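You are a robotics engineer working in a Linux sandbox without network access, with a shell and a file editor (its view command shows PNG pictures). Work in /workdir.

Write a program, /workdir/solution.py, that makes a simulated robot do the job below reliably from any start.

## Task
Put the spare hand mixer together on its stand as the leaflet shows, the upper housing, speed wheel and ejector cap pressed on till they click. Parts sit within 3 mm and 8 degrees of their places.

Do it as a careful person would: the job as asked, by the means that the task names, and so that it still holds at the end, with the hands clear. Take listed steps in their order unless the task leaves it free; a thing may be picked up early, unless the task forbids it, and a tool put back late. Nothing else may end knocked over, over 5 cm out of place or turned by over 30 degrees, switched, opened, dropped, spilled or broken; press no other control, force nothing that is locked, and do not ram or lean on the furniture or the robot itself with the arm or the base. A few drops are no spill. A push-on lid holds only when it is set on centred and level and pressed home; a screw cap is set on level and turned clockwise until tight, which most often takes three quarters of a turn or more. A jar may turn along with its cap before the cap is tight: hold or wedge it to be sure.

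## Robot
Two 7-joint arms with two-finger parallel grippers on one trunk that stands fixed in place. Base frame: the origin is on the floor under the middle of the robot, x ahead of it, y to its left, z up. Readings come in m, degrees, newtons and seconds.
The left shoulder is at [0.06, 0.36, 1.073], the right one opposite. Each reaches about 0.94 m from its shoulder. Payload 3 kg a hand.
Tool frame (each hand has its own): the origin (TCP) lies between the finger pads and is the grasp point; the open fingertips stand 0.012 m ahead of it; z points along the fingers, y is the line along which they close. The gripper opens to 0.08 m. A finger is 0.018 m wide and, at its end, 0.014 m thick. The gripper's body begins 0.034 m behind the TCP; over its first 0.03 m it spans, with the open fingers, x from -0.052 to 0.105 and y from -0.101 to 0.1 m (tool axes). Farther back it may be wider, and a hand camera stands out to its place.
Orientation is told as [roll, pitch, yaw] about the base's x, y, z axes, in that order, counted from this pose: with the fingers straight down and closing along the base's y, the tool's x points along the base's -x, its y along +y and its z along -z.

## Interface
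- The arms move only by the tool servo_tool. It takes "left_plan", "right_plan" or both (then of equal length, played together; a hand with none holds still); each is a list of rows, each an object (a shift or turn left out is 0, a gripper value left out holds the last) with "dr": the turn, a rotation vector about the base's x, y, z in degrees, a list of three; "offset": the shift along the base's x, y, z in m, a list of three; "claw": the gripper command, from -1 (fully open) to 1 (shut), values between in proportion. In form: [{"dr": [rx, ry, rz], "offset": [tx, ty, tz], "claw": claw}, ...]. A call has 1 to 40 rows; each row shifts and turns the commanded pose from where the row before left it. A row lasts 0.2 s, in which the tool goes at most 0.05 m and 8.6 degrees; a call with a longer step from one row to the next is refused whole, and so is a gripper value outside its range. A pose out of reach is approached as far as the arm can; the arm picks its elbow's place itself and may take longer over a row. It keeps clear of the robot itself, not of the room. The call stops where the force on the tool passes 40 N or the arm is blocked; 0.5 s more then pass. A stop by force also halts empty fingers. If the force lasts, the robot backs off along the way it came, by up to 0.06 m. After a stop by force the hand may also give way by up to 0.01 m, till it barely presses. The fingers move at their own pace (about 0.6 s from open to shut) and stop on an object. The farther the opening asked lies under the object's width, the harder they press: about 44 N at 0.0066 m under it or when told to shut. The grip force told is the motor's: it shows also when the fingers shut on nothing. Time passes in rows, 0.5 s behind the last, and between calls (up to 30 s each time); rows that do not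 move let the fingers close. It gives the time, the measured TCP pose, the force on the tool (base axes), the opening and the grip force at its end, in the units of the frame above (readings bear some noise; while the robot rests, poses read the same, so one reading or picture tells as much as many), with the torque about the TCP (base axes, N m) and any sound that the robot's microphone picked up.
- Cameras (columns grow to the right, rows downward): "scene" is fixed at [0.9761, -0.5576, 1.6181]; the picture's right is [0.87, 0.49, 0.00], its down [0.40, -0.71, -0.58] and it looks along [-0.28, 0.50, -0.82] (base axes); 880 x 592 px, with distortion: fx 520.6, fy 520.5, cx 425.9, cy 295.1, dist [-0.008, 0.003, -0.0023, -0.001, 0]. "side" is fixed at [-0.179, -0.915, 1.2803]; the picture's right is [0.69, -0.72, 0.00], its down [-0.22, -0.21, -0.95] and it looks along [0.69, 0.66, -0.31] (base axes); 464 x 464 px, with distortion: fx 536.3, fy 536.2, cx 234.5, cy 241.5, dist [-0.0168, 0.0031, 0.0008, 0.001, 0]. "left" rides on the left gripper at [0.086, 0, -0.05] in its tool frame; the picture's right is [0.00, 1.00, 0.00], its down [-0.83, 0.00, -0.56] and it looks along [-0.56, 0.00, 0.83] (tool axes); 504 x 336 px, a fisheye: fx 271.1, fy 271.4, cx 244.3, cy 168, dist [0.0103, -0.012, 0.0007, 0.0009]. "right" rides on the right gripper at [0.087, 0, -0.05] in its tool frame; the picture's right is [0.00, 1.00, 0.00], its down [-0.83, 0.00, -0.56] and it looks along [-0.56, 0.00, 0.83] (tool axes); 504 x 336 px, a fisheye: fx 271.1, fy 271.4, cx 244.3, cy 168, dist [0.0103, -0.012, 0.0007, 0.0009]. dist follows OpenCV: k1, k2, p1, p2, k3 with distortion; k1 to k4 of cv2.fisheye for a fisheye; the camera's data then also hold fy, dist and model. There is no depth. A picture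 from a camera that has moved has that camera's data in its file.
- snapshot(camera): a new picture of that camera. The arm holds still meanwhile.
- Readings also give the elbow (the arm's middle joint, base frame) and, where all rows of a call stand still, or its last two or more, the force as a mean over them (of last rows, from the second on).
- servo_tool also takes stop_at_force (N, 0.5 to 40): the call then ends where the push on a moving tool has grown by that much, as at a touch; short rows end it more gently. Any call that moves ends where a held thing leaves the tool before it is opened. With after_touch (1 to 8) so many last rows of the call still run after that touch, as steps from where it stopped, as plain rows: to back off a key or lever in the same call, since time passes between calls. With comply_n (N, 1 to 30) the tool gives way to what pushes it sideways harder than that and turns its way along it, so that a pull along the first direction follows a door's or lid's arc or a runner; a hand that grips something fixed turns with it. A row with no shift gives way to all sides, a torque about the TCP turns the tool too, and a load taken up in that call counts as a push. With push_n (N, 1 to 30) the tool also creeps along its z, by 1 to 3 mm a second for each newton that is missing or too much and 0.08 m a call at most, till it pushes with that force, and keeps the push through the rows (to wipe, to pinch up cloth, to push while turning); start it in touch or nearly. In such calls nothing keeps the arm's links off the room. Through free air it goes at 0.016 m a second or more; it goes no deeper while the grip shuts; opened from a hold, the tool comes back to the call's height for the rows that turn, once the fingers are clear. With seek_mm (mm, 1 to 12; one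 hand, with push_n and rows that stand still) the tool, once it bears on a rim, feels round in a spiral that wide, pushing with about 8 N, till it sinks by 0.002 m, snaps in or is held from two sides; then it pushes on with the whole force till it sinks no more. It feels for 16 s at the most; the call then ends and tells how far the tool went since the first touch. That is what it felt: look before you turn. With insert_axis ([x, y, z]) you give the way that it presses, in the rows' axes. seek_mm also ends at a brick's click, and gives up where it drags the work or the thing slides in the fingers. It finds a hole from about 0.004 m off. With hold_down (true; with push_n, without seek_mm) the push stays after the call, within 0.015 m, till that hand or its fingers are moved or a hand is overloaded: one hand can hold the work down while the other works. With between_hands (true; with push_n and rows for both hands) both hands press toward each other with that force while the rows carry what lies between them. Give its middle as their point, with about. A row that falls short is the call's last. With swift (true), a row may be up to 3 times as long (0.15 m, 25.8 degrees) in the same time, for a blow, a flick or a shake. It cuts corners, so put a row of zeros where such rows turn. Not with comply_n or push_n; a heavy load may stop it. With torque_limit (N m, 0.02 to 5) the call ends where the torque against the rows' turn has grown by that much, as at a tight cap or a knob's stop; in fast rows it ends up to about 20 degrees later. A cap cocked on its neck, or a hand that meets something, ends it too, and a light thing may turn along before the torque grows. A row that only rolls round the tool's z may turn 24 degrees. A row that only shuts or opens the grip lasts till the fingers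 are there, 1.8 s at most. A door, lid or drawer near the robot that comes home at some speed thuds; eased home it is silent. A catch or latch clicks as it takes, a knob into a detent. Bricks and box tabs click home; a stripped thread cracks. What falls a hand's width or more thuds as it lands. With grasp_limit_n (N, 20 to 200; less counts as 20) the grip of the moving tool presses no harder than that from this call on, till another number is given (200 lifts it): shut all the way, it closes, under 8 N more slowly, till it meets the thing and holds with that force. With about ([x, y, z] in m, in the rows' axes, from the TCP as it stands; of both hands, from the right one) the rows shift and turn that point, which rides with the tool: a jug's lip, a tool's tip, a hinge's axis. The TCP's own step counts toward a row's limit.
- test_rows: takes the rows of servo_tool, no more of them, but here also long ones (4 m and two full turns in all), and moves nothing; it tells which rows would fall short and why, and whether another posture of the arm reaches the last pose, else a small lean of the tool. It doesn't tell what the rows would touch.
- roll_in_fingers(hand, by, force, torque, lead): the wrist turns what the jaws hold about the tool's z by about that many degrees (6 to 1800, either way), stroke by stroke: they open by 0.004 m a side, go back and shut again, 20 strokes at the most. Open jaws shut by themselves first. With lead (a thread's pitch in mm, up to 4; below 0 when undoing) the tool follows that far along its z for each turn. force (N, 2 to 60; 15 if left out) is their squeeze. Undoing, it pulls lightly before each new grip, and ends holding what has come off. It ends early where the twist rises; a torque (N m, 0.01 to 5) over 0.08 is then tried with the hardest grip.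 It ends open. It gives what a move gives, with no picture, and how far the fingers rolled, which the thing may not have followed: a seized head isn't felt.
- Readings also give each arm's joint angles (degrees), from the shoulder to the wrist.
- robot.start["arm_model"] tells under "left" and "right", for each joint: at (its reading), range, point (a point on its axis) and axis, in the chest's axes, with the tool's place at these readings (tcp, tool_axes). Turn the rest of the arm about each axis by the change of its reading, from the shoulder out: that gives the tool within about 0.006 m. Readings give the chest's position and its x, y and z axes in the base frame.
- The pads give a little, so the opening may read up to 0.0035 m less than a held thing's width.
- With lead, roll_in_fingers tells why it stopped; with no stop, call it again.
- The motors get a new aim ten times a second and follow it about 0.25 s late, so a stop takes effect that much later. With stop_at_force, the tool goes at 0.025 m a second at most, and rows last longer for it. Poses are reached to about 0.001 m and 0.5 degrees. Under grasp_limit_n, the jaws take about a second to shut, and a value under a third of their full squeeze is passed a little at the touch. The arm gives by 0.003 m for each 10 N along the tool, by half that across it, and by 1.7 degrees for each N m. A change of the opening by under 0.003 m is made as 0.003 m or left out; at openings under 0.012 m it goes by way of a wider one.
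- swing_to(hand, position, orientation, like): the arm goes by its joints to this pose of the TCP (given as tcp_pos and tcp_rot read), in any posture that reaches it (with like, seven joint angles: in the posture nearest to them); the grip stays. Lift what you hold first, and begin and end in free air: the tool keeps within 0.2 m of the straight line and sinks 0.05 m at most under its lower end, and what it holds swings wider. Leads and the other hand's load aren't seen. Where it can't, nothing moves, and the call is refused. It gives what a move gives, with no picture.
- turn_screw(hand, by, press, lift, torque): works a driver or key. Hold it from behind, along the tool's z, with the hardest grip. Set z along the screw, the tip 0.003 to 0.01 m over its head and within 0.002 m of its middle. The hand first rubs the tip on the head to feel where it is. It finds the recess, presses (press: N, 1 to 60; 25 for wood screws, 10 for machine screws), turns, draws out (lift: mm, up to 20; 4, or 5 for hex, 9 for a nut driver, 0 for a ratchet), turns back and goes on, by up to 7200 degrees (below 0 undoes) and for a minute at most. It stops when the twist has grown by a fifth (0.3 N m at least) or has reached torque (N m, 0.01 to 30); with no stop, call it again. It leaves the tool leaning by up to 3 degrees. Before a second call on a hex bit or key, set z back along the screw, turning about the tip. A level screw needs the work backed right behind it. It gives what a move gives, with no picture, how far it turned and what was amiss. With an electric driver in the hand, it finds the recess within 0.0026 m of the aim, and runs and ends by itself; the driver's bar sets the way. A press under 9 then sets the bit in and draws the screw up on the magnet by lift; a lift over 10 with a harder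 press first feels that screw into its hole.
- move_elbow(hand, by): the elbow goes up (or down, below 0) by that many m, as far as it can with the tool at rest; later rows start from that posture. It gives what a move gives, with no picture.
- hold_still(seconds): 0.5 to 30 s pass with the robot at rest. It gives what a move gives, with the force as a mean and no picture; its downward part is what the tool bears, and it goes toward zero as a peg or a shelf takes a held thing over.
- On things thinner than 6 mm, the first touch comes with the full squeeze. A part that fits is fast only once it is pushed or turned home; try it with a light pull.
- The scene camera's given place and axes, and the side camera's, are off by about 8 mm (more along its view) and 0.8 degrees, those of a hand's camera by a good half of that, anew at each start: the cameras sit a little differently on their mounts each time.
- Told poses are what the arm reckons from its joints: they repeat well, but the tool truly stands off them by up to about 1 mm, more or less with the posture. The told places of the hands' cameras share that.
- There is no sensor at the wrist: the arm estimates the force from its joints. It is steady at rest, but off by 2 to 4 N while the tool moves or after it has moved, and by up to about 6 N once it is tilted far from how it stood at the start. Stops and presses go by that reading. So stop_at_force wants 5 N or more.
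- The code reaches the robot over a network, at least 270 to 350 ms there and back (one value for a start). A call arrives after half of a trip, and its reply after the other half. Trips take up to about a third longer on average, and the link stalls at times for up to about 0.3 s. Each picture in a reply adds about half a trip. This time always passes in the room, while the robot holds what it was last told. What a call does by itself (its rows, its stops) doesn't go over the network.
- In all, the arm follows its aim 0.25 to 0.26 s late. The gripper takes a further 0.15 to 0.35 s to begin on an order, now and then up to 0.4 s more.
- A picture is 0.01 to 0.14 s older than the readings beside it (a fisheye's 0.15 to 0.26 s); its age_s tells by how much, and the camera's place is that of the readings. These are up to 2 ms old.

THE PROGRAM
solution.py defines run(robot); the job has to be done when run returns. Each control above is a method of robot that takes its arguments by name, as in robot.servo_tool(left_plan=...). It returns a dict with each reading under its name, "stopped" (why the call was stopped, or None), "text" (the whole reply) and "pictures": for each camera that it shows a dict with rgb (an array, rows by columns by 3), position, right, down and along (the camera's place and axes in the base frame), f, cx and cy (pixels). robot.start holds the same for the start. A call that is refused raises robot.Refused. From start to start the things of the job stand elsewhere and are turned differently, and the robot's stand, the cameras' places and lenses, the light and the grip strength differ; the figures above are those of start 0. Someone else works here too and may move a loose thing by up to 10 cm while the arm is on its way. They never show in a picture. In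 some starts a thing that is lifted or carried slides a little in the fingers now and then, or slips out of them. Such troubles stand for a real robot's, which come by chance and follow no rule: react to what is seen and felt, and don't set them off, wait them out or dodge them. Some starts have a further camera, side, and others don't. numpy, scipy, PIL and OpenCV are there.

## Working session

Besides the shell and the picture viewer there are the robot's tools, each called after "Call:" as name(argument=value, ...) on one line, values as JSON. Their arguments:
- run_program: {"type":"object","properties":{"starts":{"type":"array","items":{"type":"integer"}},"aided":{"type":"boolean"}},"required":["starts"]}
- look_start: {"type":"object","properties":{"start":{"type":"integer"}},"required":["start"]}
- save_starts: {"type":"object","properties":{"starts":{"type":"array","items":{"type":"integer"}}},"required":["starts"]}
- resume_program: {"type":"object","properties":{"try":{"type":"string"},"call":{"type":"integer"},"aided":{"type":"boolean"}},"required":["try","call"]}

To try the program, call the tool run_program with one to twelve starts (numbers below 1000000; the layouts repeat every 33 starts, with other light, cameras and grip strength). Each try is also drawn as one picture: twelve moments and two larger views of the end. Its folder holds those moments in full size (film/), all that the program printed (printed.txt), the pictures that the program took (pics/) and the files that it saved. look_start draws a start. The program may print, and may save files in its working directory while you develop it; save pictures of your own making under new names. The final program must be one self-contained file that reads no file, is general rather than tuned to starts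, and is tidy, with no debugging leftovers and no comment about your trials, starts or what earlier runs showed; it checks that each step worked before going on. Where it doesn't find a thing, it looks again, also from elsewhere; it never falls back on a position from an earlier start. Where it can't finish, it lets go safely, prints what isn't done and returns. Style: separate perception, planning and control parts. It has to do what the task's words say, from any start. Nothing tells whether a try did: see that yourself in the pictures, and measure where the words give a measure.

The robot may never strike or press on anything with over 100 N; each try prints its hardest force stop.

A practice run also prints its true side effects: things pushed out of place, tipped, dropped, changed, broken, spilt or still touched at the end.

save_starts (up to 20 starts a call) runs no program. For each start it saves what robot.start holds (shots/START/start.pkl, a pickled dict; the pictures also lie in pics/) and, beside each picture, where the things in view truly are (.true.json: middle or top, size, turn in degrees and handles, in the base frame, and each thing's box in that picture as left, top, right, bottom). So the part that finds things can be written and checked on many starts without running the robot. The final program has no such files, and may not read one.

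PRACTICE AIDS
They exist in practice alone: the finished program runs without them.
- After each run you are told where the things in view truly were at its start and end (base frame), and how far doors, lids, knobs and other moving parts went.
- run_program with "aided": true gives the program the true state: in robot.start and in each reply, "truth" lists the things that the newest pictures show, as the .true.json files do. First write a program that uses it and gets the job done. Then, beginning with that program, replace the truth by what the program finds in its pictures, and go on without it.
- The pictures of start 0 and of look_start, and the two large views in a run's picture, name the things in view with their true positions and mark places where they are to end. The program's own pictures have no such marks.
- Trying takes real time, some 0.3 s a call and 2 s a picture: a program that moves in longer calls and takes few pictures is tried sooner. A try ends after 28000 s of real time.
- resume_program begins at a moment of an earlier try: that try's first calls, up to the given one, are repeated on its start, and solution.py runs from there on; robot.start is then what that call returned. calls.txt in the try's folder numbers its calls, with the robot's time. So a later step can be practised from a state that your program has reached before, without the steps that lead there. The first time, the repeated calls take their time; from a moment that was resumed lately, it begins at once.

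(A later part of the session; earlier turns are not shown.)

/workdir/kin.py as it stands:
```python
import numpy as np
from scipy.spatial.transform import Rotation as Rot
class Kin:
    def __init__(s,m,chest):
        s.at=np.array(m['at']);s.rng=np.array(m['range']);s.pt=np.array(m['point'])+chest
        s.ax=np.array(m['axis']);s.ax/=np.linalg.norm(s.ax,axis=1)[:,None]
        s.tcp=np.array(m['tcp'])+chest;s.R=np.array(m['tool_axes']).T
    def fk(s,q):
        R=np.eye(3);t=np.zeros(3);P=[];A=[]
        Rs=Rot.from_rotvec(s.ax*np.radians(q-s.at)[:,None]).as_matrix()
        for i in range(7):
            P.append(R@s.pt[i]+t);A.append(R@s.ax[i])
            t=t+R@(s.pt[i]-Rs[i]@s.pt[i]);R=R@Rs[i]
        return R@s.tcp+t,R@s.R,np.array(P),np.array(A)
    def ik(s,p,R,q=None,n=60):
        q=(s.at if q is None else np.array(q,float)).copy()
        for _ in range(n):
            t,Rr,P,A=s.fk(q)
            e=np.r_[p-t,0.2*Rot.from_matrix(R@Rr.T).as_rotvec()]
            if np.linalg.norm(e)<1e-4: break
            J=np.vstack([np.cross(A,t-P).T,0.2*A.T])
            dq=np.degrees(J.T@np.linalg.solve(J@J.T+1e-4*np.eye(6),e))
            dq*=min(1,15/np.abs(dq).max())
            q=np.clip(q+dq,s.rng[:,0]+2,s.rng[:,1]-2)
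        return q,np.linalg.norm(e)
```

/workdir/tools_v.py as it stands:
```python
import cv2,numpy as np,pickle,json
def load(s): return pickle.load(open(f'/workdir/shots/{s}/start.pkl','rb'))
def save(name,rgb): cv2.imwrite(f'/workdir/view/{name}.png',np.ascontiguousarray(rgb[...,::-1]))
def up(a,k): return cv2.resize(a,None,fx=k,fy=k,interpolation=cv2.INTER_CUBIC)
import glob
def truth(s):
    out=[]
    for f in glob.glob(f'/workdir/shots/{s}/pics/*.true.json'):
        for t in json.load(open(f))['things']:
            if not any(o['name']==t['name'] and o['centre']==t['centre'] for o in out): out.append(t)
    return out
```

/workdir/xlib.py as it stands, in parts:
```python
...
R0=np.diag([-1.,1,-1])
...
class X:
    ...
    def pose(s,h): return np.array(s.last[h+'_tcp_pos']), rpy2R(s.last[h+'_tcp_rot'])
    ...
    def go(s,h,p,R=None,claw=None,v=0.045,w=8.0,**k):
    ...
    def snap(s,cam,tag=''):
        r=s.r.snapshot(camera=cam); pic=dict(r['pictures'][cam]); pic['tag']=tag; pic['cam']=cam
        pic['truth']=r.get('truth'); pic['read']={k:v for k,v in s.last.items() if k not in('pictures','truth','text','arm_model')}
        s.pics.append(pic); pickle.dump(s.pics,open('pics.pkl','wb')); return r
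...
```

View /workdir/view/a.png

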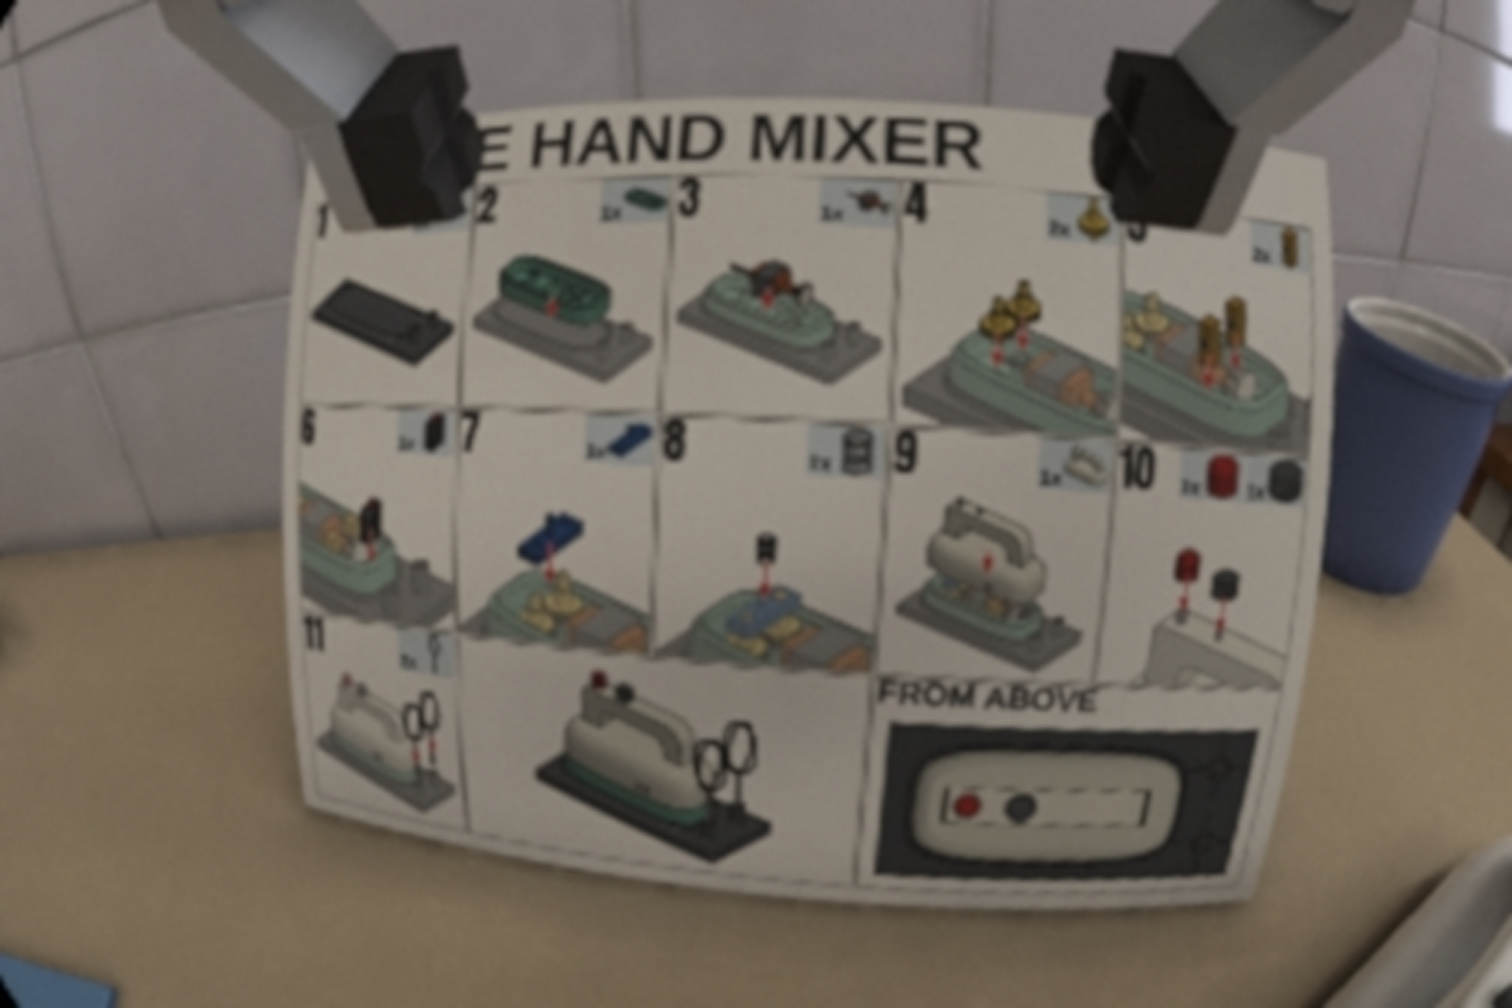

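```bash
cd /workdir; cat > body.py <<'E'
def view_pose(target,dist,az,el):
    R=Rot.from_euler('z',az,degrees=True).as_matrix()@Rot.from_euler('y',el-55.8,degrees=True).as_matrix()@R0
    c=np.array(target)-R@np.array([-0.562,0,0.827])*dist
    return c-R@np.array([0.0865,0,-0.05]),R
def run(robot):
    x=X(robot)
    K={h:Kin(robot.start['arm_model'][h],np.array(robot.start['chest position'])) for h in ('left','right')}
    T=robot.start['truth']
    def tour(h,name,c,d,views):
        for az,el in views:
            p,R=view_pose(c,d,az,el)
            q,e=K[h].ik(p,R,x.last[h+'_joint angles'])
            if e>1e-3 or q[3]<36: print('skip',name,az,el,e,q[3]); continue
            p0,_=x.pose(h)
            x.go(h,[p0[0],p0[1],max(p0[2],0.93)])
            x.go(h,[p[0],p[1],max(p[2],0.93)],R)
            x.go(h,p,R); x.last=robot.hold_still(seconds=0.5)
            err=np.linalg.norm(x.pose(h)[0]-p)
            if err>0.003: print('short',name,az,el,err)
            x.snap(h,f'{name}|{az}|{el}')
    def th(n,i=0): return np.array([t for t in T if t['name']==n][i]['centre'])
    x.go('right',[0.45,-0.45,1.1],[0,0,0])
    V=[(0,88),(0,56),(0,32),(-80,56),(-80,88),(80,56)]
    tour('left','lower',th('lower mixer housing'),0.15,V+[(-80,35),(40,70),(-40,70)])
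    c=th('lower mixer housing')
    tour('left','lowerF',c+[0,0.05,0],0.135,[(0,88),(0,60)])
    tour('left','lowerB',c+[0,-0.05,0],0.135,[(0,88),(0,60)])
    tour('left','wheel',th('worm wheel'),0.125,[(0,32),(0,56),(-60,45),(-80,60),(60,45)])
    tour('left','spring',th('ejector spring'),0.11,[(0,32),(0,56),(-60,45),(60,45)])
    tour('left','beater',th('spare beater')+[0,0,0.02],0.19,[(0,25),(0,50),(-40,40),(40,40)])
    x.go('left',[0.6,0.2,1.05],[0,0,0]);x.go('left',[0.45,0.45,1.1],[0,0,0])
    x.go('right',[0.6,-0.2,1.0],[0,0,0])
    tour('right','motor',th('mixer motor'),0.14,V+[(80,35),(-80,35)])
    tour('right','yoke',th('ejector yoke'),0.125,[(0,88),(0,56),(0,32),(80,56),(80,32)])
    tour('right','brush',th('brush holder'),0.115,[(0,75),(0,32),(80,35),(-80,35),(-170,56)])
    tour('right','brush1',th('brush holder',1),0.115,[(0,32),(80,35),(-80,35)])
    tour('right','switch',th('speed switch'),0.115,[(0,75),(0,32),(80,35),(-80,35),(-170,56)])
    tour('right','cap',th('ejector cap'),0.115,[(0,75),(0,32)])
    tour('right','swheel',th('speed wheel'),0.115,[(0,75),(0,32)])
    tour('right','stand',th('mixer stand'),0.17,[(0,75),(0,56),(0,32),(70,56),(-70,56)])
    tour('right','standS',th('mixer stand')+[0,-0.1,0],0.14,[(0,70),(0,35),(70,56)])
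    tour('right','upper',th('upper mixer housing')+[0,0,0.01],0.19,[(0,65),(0,45),(0,25),(70,45),(-70,45),(-70,65),(70,65)])
    x.go('right',x.pose('right')[0]+[-0.1,0,0.1])
E
cat xlib.py kin.py body.py > solution.py
```

```text
(no output)
```

Call:
run_program(starts=[15], aided=true)

```text
start 15: the program ran to its end; ended at 487 s after 325 calls; force stops 2, the hardest at 44 N; side effects: none; picture: runs/006_start15/film.png
truly, at the start (base frame, m): lower mixer housing middle [0.691, 0.219, 0.757], turned -88.0 degrees; worm wheel middle [0.799, 0.213, 0.77], turned -77.0 degrees; brush holder middle [0.581, -0.319, 0.758], turned -82.0 degrees; spare beater middle [0.865, 0.274, 0.819], turned -77.0 degrees; worm wheel middle [0.812, 0.154, 0.77], turned -77.0 degrees; brush holder middle [0.575, -0.384, 0.758], turned -73.0 degrees; spare beater middle [0.882, 0.195, 0.819], turned -77.0 degrees; mixer motor middle [0.652, -0.024, 0.758], turned -81.0 degrees; speed switch middle [0.689, -0.482, 0.759], turned -54.0 degrees; ejector yoke middle [0.644, -0.19, 0.752], turned -54.0 degrees; ejector spring middle [0.787, 0.267, 0.756], turned -77.0 degrees; upper mixer housing middle [0.827, -0.408, 0.791], turned -91.0 degrees; speed wheel middle [0.689, -0.344, 0.747], turned -97.0 degrees; ejector cap middle [0.723, -0.414, 0.749], turned -107.0 degrees; drying board middle [0.844, 0.197, 0.756], turned -77.0 degrees; mixer stand middle [0.764, -0.106, 0.763], turned -90.0 degrees
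truly, at the end (base frame, m): lower mixer housing middle [0.691, 0.219, 0.757], turned -88.0 degrees; worm wheel middle [0.8, 0.213, 0.77], turned -77.0 degrees; brush holder middle [0.581, -0.319, 0.758], turned -82.0 degrees; spare beater middle [0.867, 0.272, 0.819], turned -77.0 degrees; worm wheel middle [0.813, 0.154, 0.77], turned -77.0 degrees; brush holder middle [0.575, -0.384, 0.758], turned -73.0 degrees; spare beater middle [0.883, 0.197, 0.819], turned -78.0 degrees; mixer motor middle [0.652, -0.024, 0.758], turned -81.0 degrees; speed switch middle [0.689, -0.482, 0.759], turned -54.0 degrees; ejector yoke middle [0.644, -0.19, 0.752], turned -54.0 degrees; ejector spring middle [0.788, 0.267, 0.756], turned -77.0 degrees; upper mixer housing middle [0.826, -0.409, 0.791], turned -91.0 degrees; speed wheel middle [0.689, -0.344, 0.747], turned -97.0 degrees; ejector cap middle [0.723, -0.414, 0.749], turned -107.0 degrees; mixer stand middle [0.764, -0.106, 0.763], turned -90.0 degrees
skip lower 0 88 0.0011927084460293554 26.75612634216519
skip lowerB 0 88 0.012527942837917137 22.244037069302436
short wheel -60 45 0.02121993236352751
short wheel -80 60 0.025530784949617552
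STOP stopped in row 3 (left hand): the force on the tool passed its limit at 44 N (the readings are from after the stop); the commanded pose is now the measured one
short spring 0 56 0.0453747533649683
STOP stopped in row 3 (left hand): the force on the tool passed its limit at 40 N (the readings are from after the stop); the commanded pose is now the measured one
short spring -60 45 0.043873717142680596
skip motor 0 88 0.019127502304671577 32.80662434331157
skip brush -170 56 0.029040216008551133 129.60443908482293
skip brush1 -80 35 0.05069333534263089 95.42508128280974
skip switch -170 56 0.007246132846658901 105.50242333064837
short cap 0 75 0.021113381600190644
skip stand 0 75 0.025990555544691187 22.307973850266762
```

```bash
cd /workdir; cat >> tools_v.py <<'E'
def bright(a,g=1.0):
    a=a.astype(float); a=a/np.percentile(a,99.5); return (np.clip(a,0,1)**g*255).astype(np.uint8)
def sheet(P,name,k=2,crop=None,cols=3,flip=True,g=0.8):
    ims=[]
    for p in P:
        a=p['rgb']
        if crop: w,h=crop; a=a[168-h:168+h,244-w:244+w]
        if flip: a=a[::-1,::-1]
        a=up(bright(a,g),k); cv2.putText(a,str(p.get('i',''))+' '+p.get('tag',''),(5,20),0,0.6,(255,255,0),2); ims.append(a)
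    while len(ims)%cols: ims.append(ims[0]*0)
    save(name,np.vstack([np.hstack(ims[i:i+cols]) for i in range(0,len(ims),cols)]))
def pics(run):
    P=pickle.load(open(glob.glob(f'/workdir/runs/{run}*/pics.pkl')[0],'rb'))
    for i,p in enumerate(P): p['i']=i
    return P
E
python3 -c "
from tools_v import *
P=pics('006')
print([(p['i'],p['tag']) for p in P])
sheet([P[i] for i in (0,1,2,3,8,9)],'a',k=2,crop=(220,140),cols=2)
"
```

```text
[(0, 'lower|0|56'), (1, 'lower|0|32'), (2, 'lower|-80|56'), (3, 'lower|-80|88'), (4, 'lower|80|56'), (5, 'lower|-80|35'), (6, 'lower|40|70'), (7, 'lower|-40|70'), (8, 'lowerF|0|88'), (9, 'lowerF|0|60'), (10, 'lowerB|0|60'), (11, 'wheel|0|32'), (12, 'wheel|0|56'), (13, 'wheel|-60|45'), (14, 'wheel|-80|60'), (15, 'wheel|60|45'), (16, 'spring|0|32'), (17, 'spring|0|56'), (18, 'spring|-60|45'), (19, 'spring|60|45'), (20, 'beater|0|25'), (21, 'beater|0|50'), (22, 'beater|-40|40'), (23, 'beater|40|40'), (24, 'motor|0|56'), (25, 'motor|0|32'), (26, 'motor|-80|56'), (27, 'motor|-80|88'), (28, 'motor|80|56'), (29, 'motor|80|35'), (30, 'motor|-80|35'), (31, 'yoke|0|88'), (32, 'yoke|0|56'), (33, 'yoke|0|32'), (34, 'yoke|80|56'), (35, 'yoke|80|32'), (36, 'brush|0|75'), (37, 'brush|0|32'), (38, 'brush|80|35'), (39, 'brush|-80|35'), (40, 'brush1|0|32'), (41, 'brush1|80|35'), (42, 'switch|0|75'), (43, 'switch|0|32'), (44, 'switch|80|35'), (45, 'switch|-80|35'), (46, 'cap|0|75'), (47, 'cap|0|32'), (48, 'swheel|0|75'), (49, 'swheel|0|32'), (50, 'stand|0|56'), (51, 'stand|0|32'), (52, 'stand|70|56'), (53, 'stand|-70|56'), (54, 'standS|0|70'), (55, 'standS|0|35'), (56, 'standS|70|56'), (57, 'upper|0|65'), (58, 'upper|0|45'), (59, 'upper|0|25'), (60, 'upper|70|45'), (61, 'upper|-70|45'), (62, 'upper|-70|65'), (63, 'upper|70|65')]
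```

View /workdir/view/a.png

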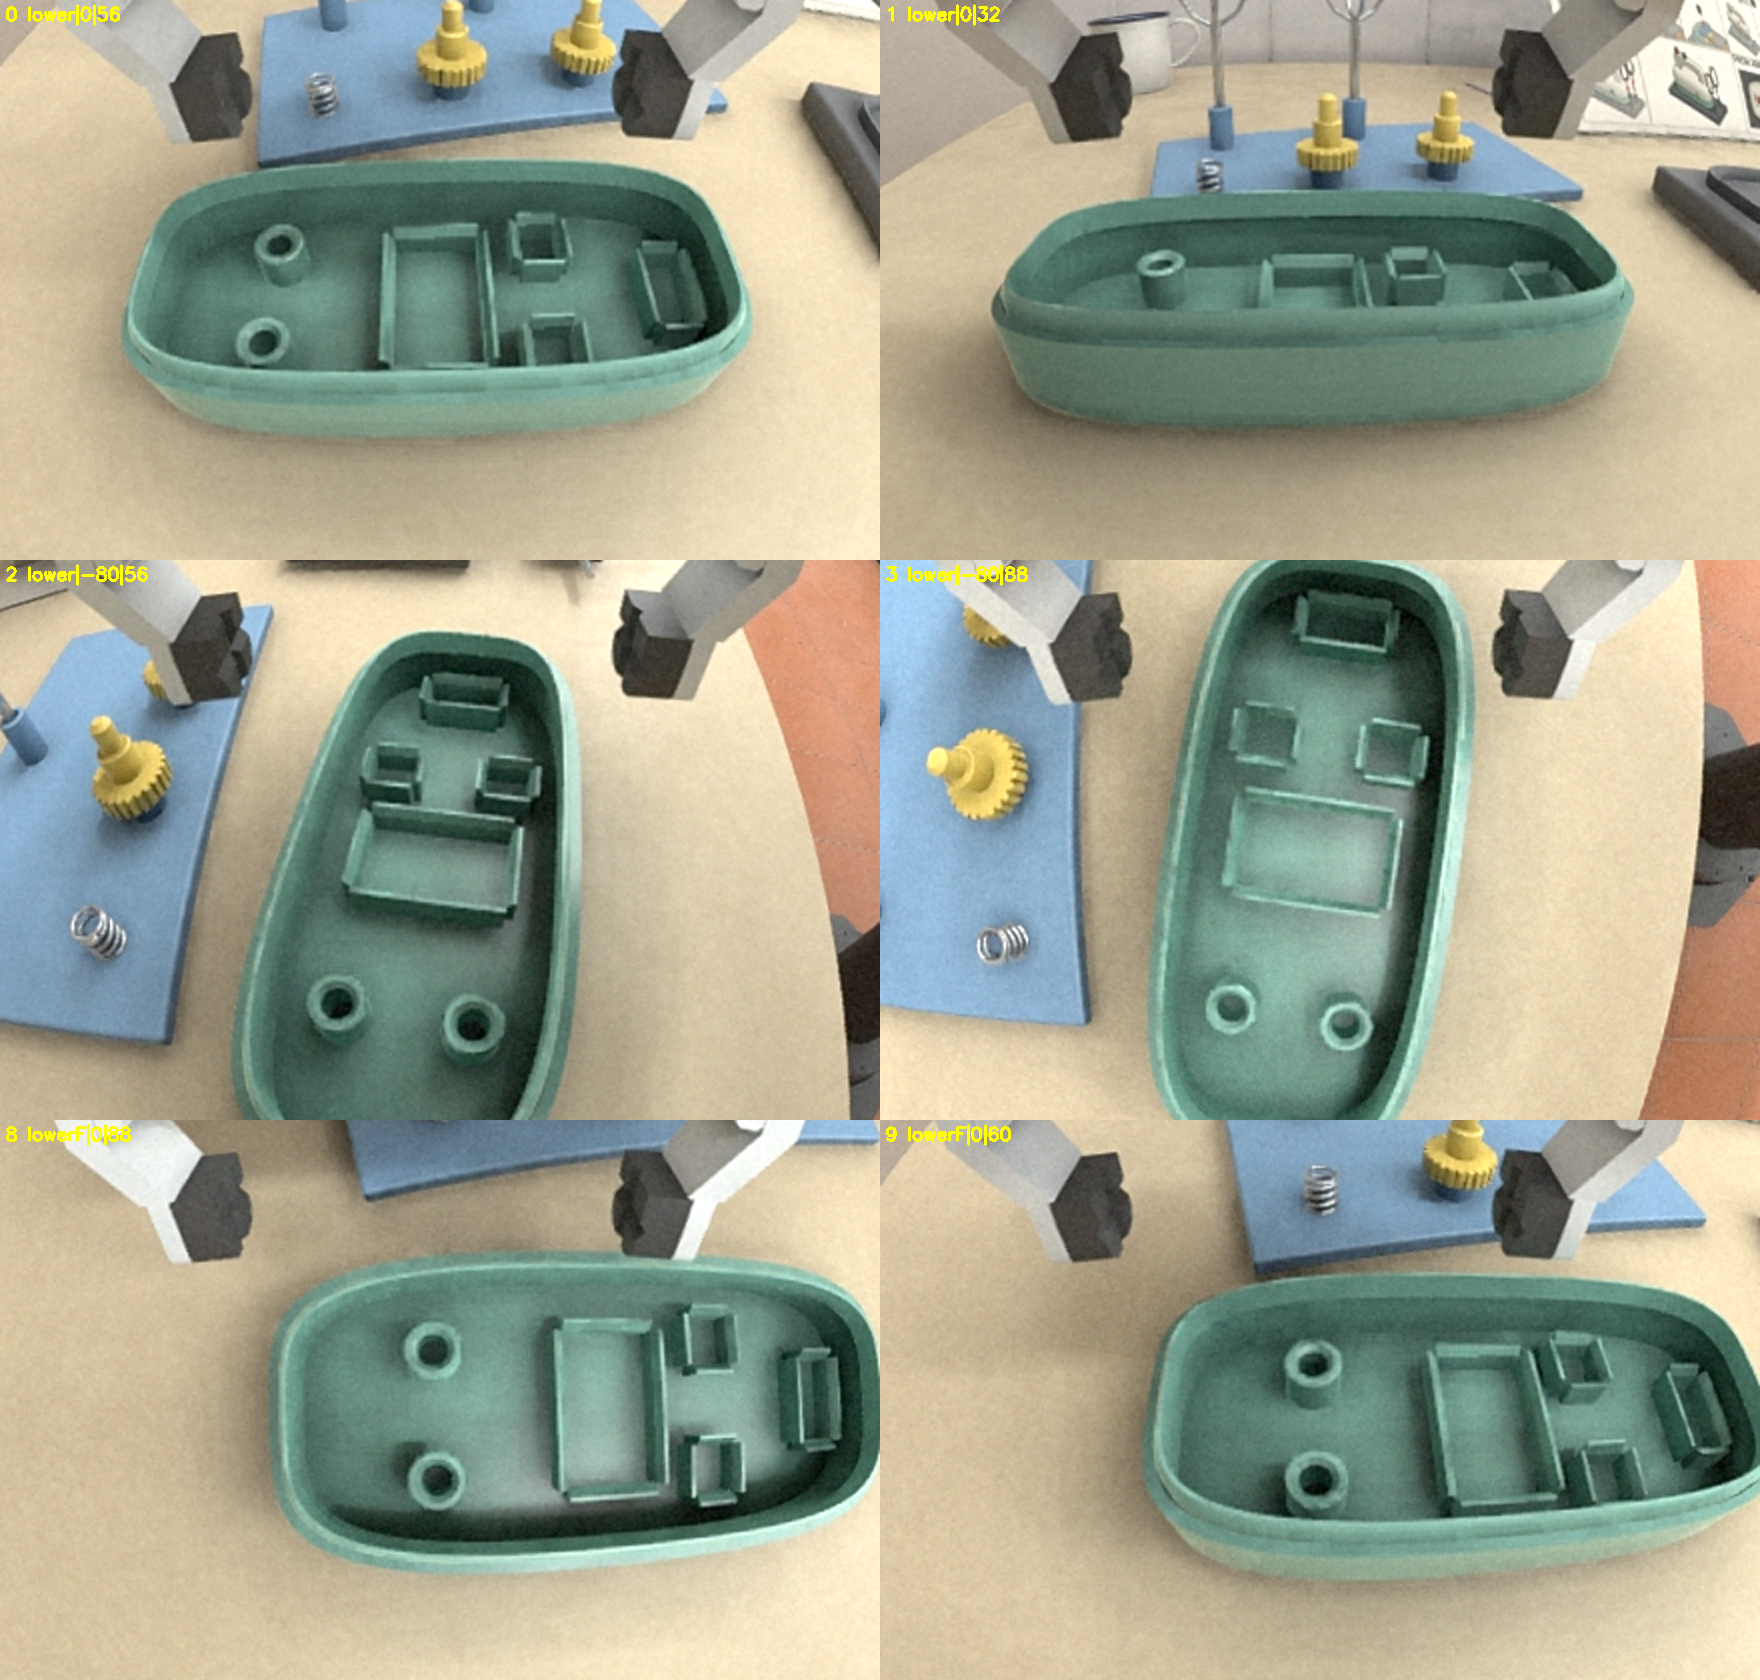

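```bash
cd /workdir; python3 -c "
from tools_v import *
P=pics('006')
sheet([P[i] for i in (24,25,26,27,28,29,31,32,35)],'a',k=2,crop=(145,115),cols=3)
sheet([P[i] for i in range(36,50)]+[P[11],P[16]],'b',k=3,crop=(70,70),cols=4)
sheet([P[i] for i in (20,22,50,52,55,57,59,60)],'c',k=1.7,cols=2)
"
```

```text
(no output)
```

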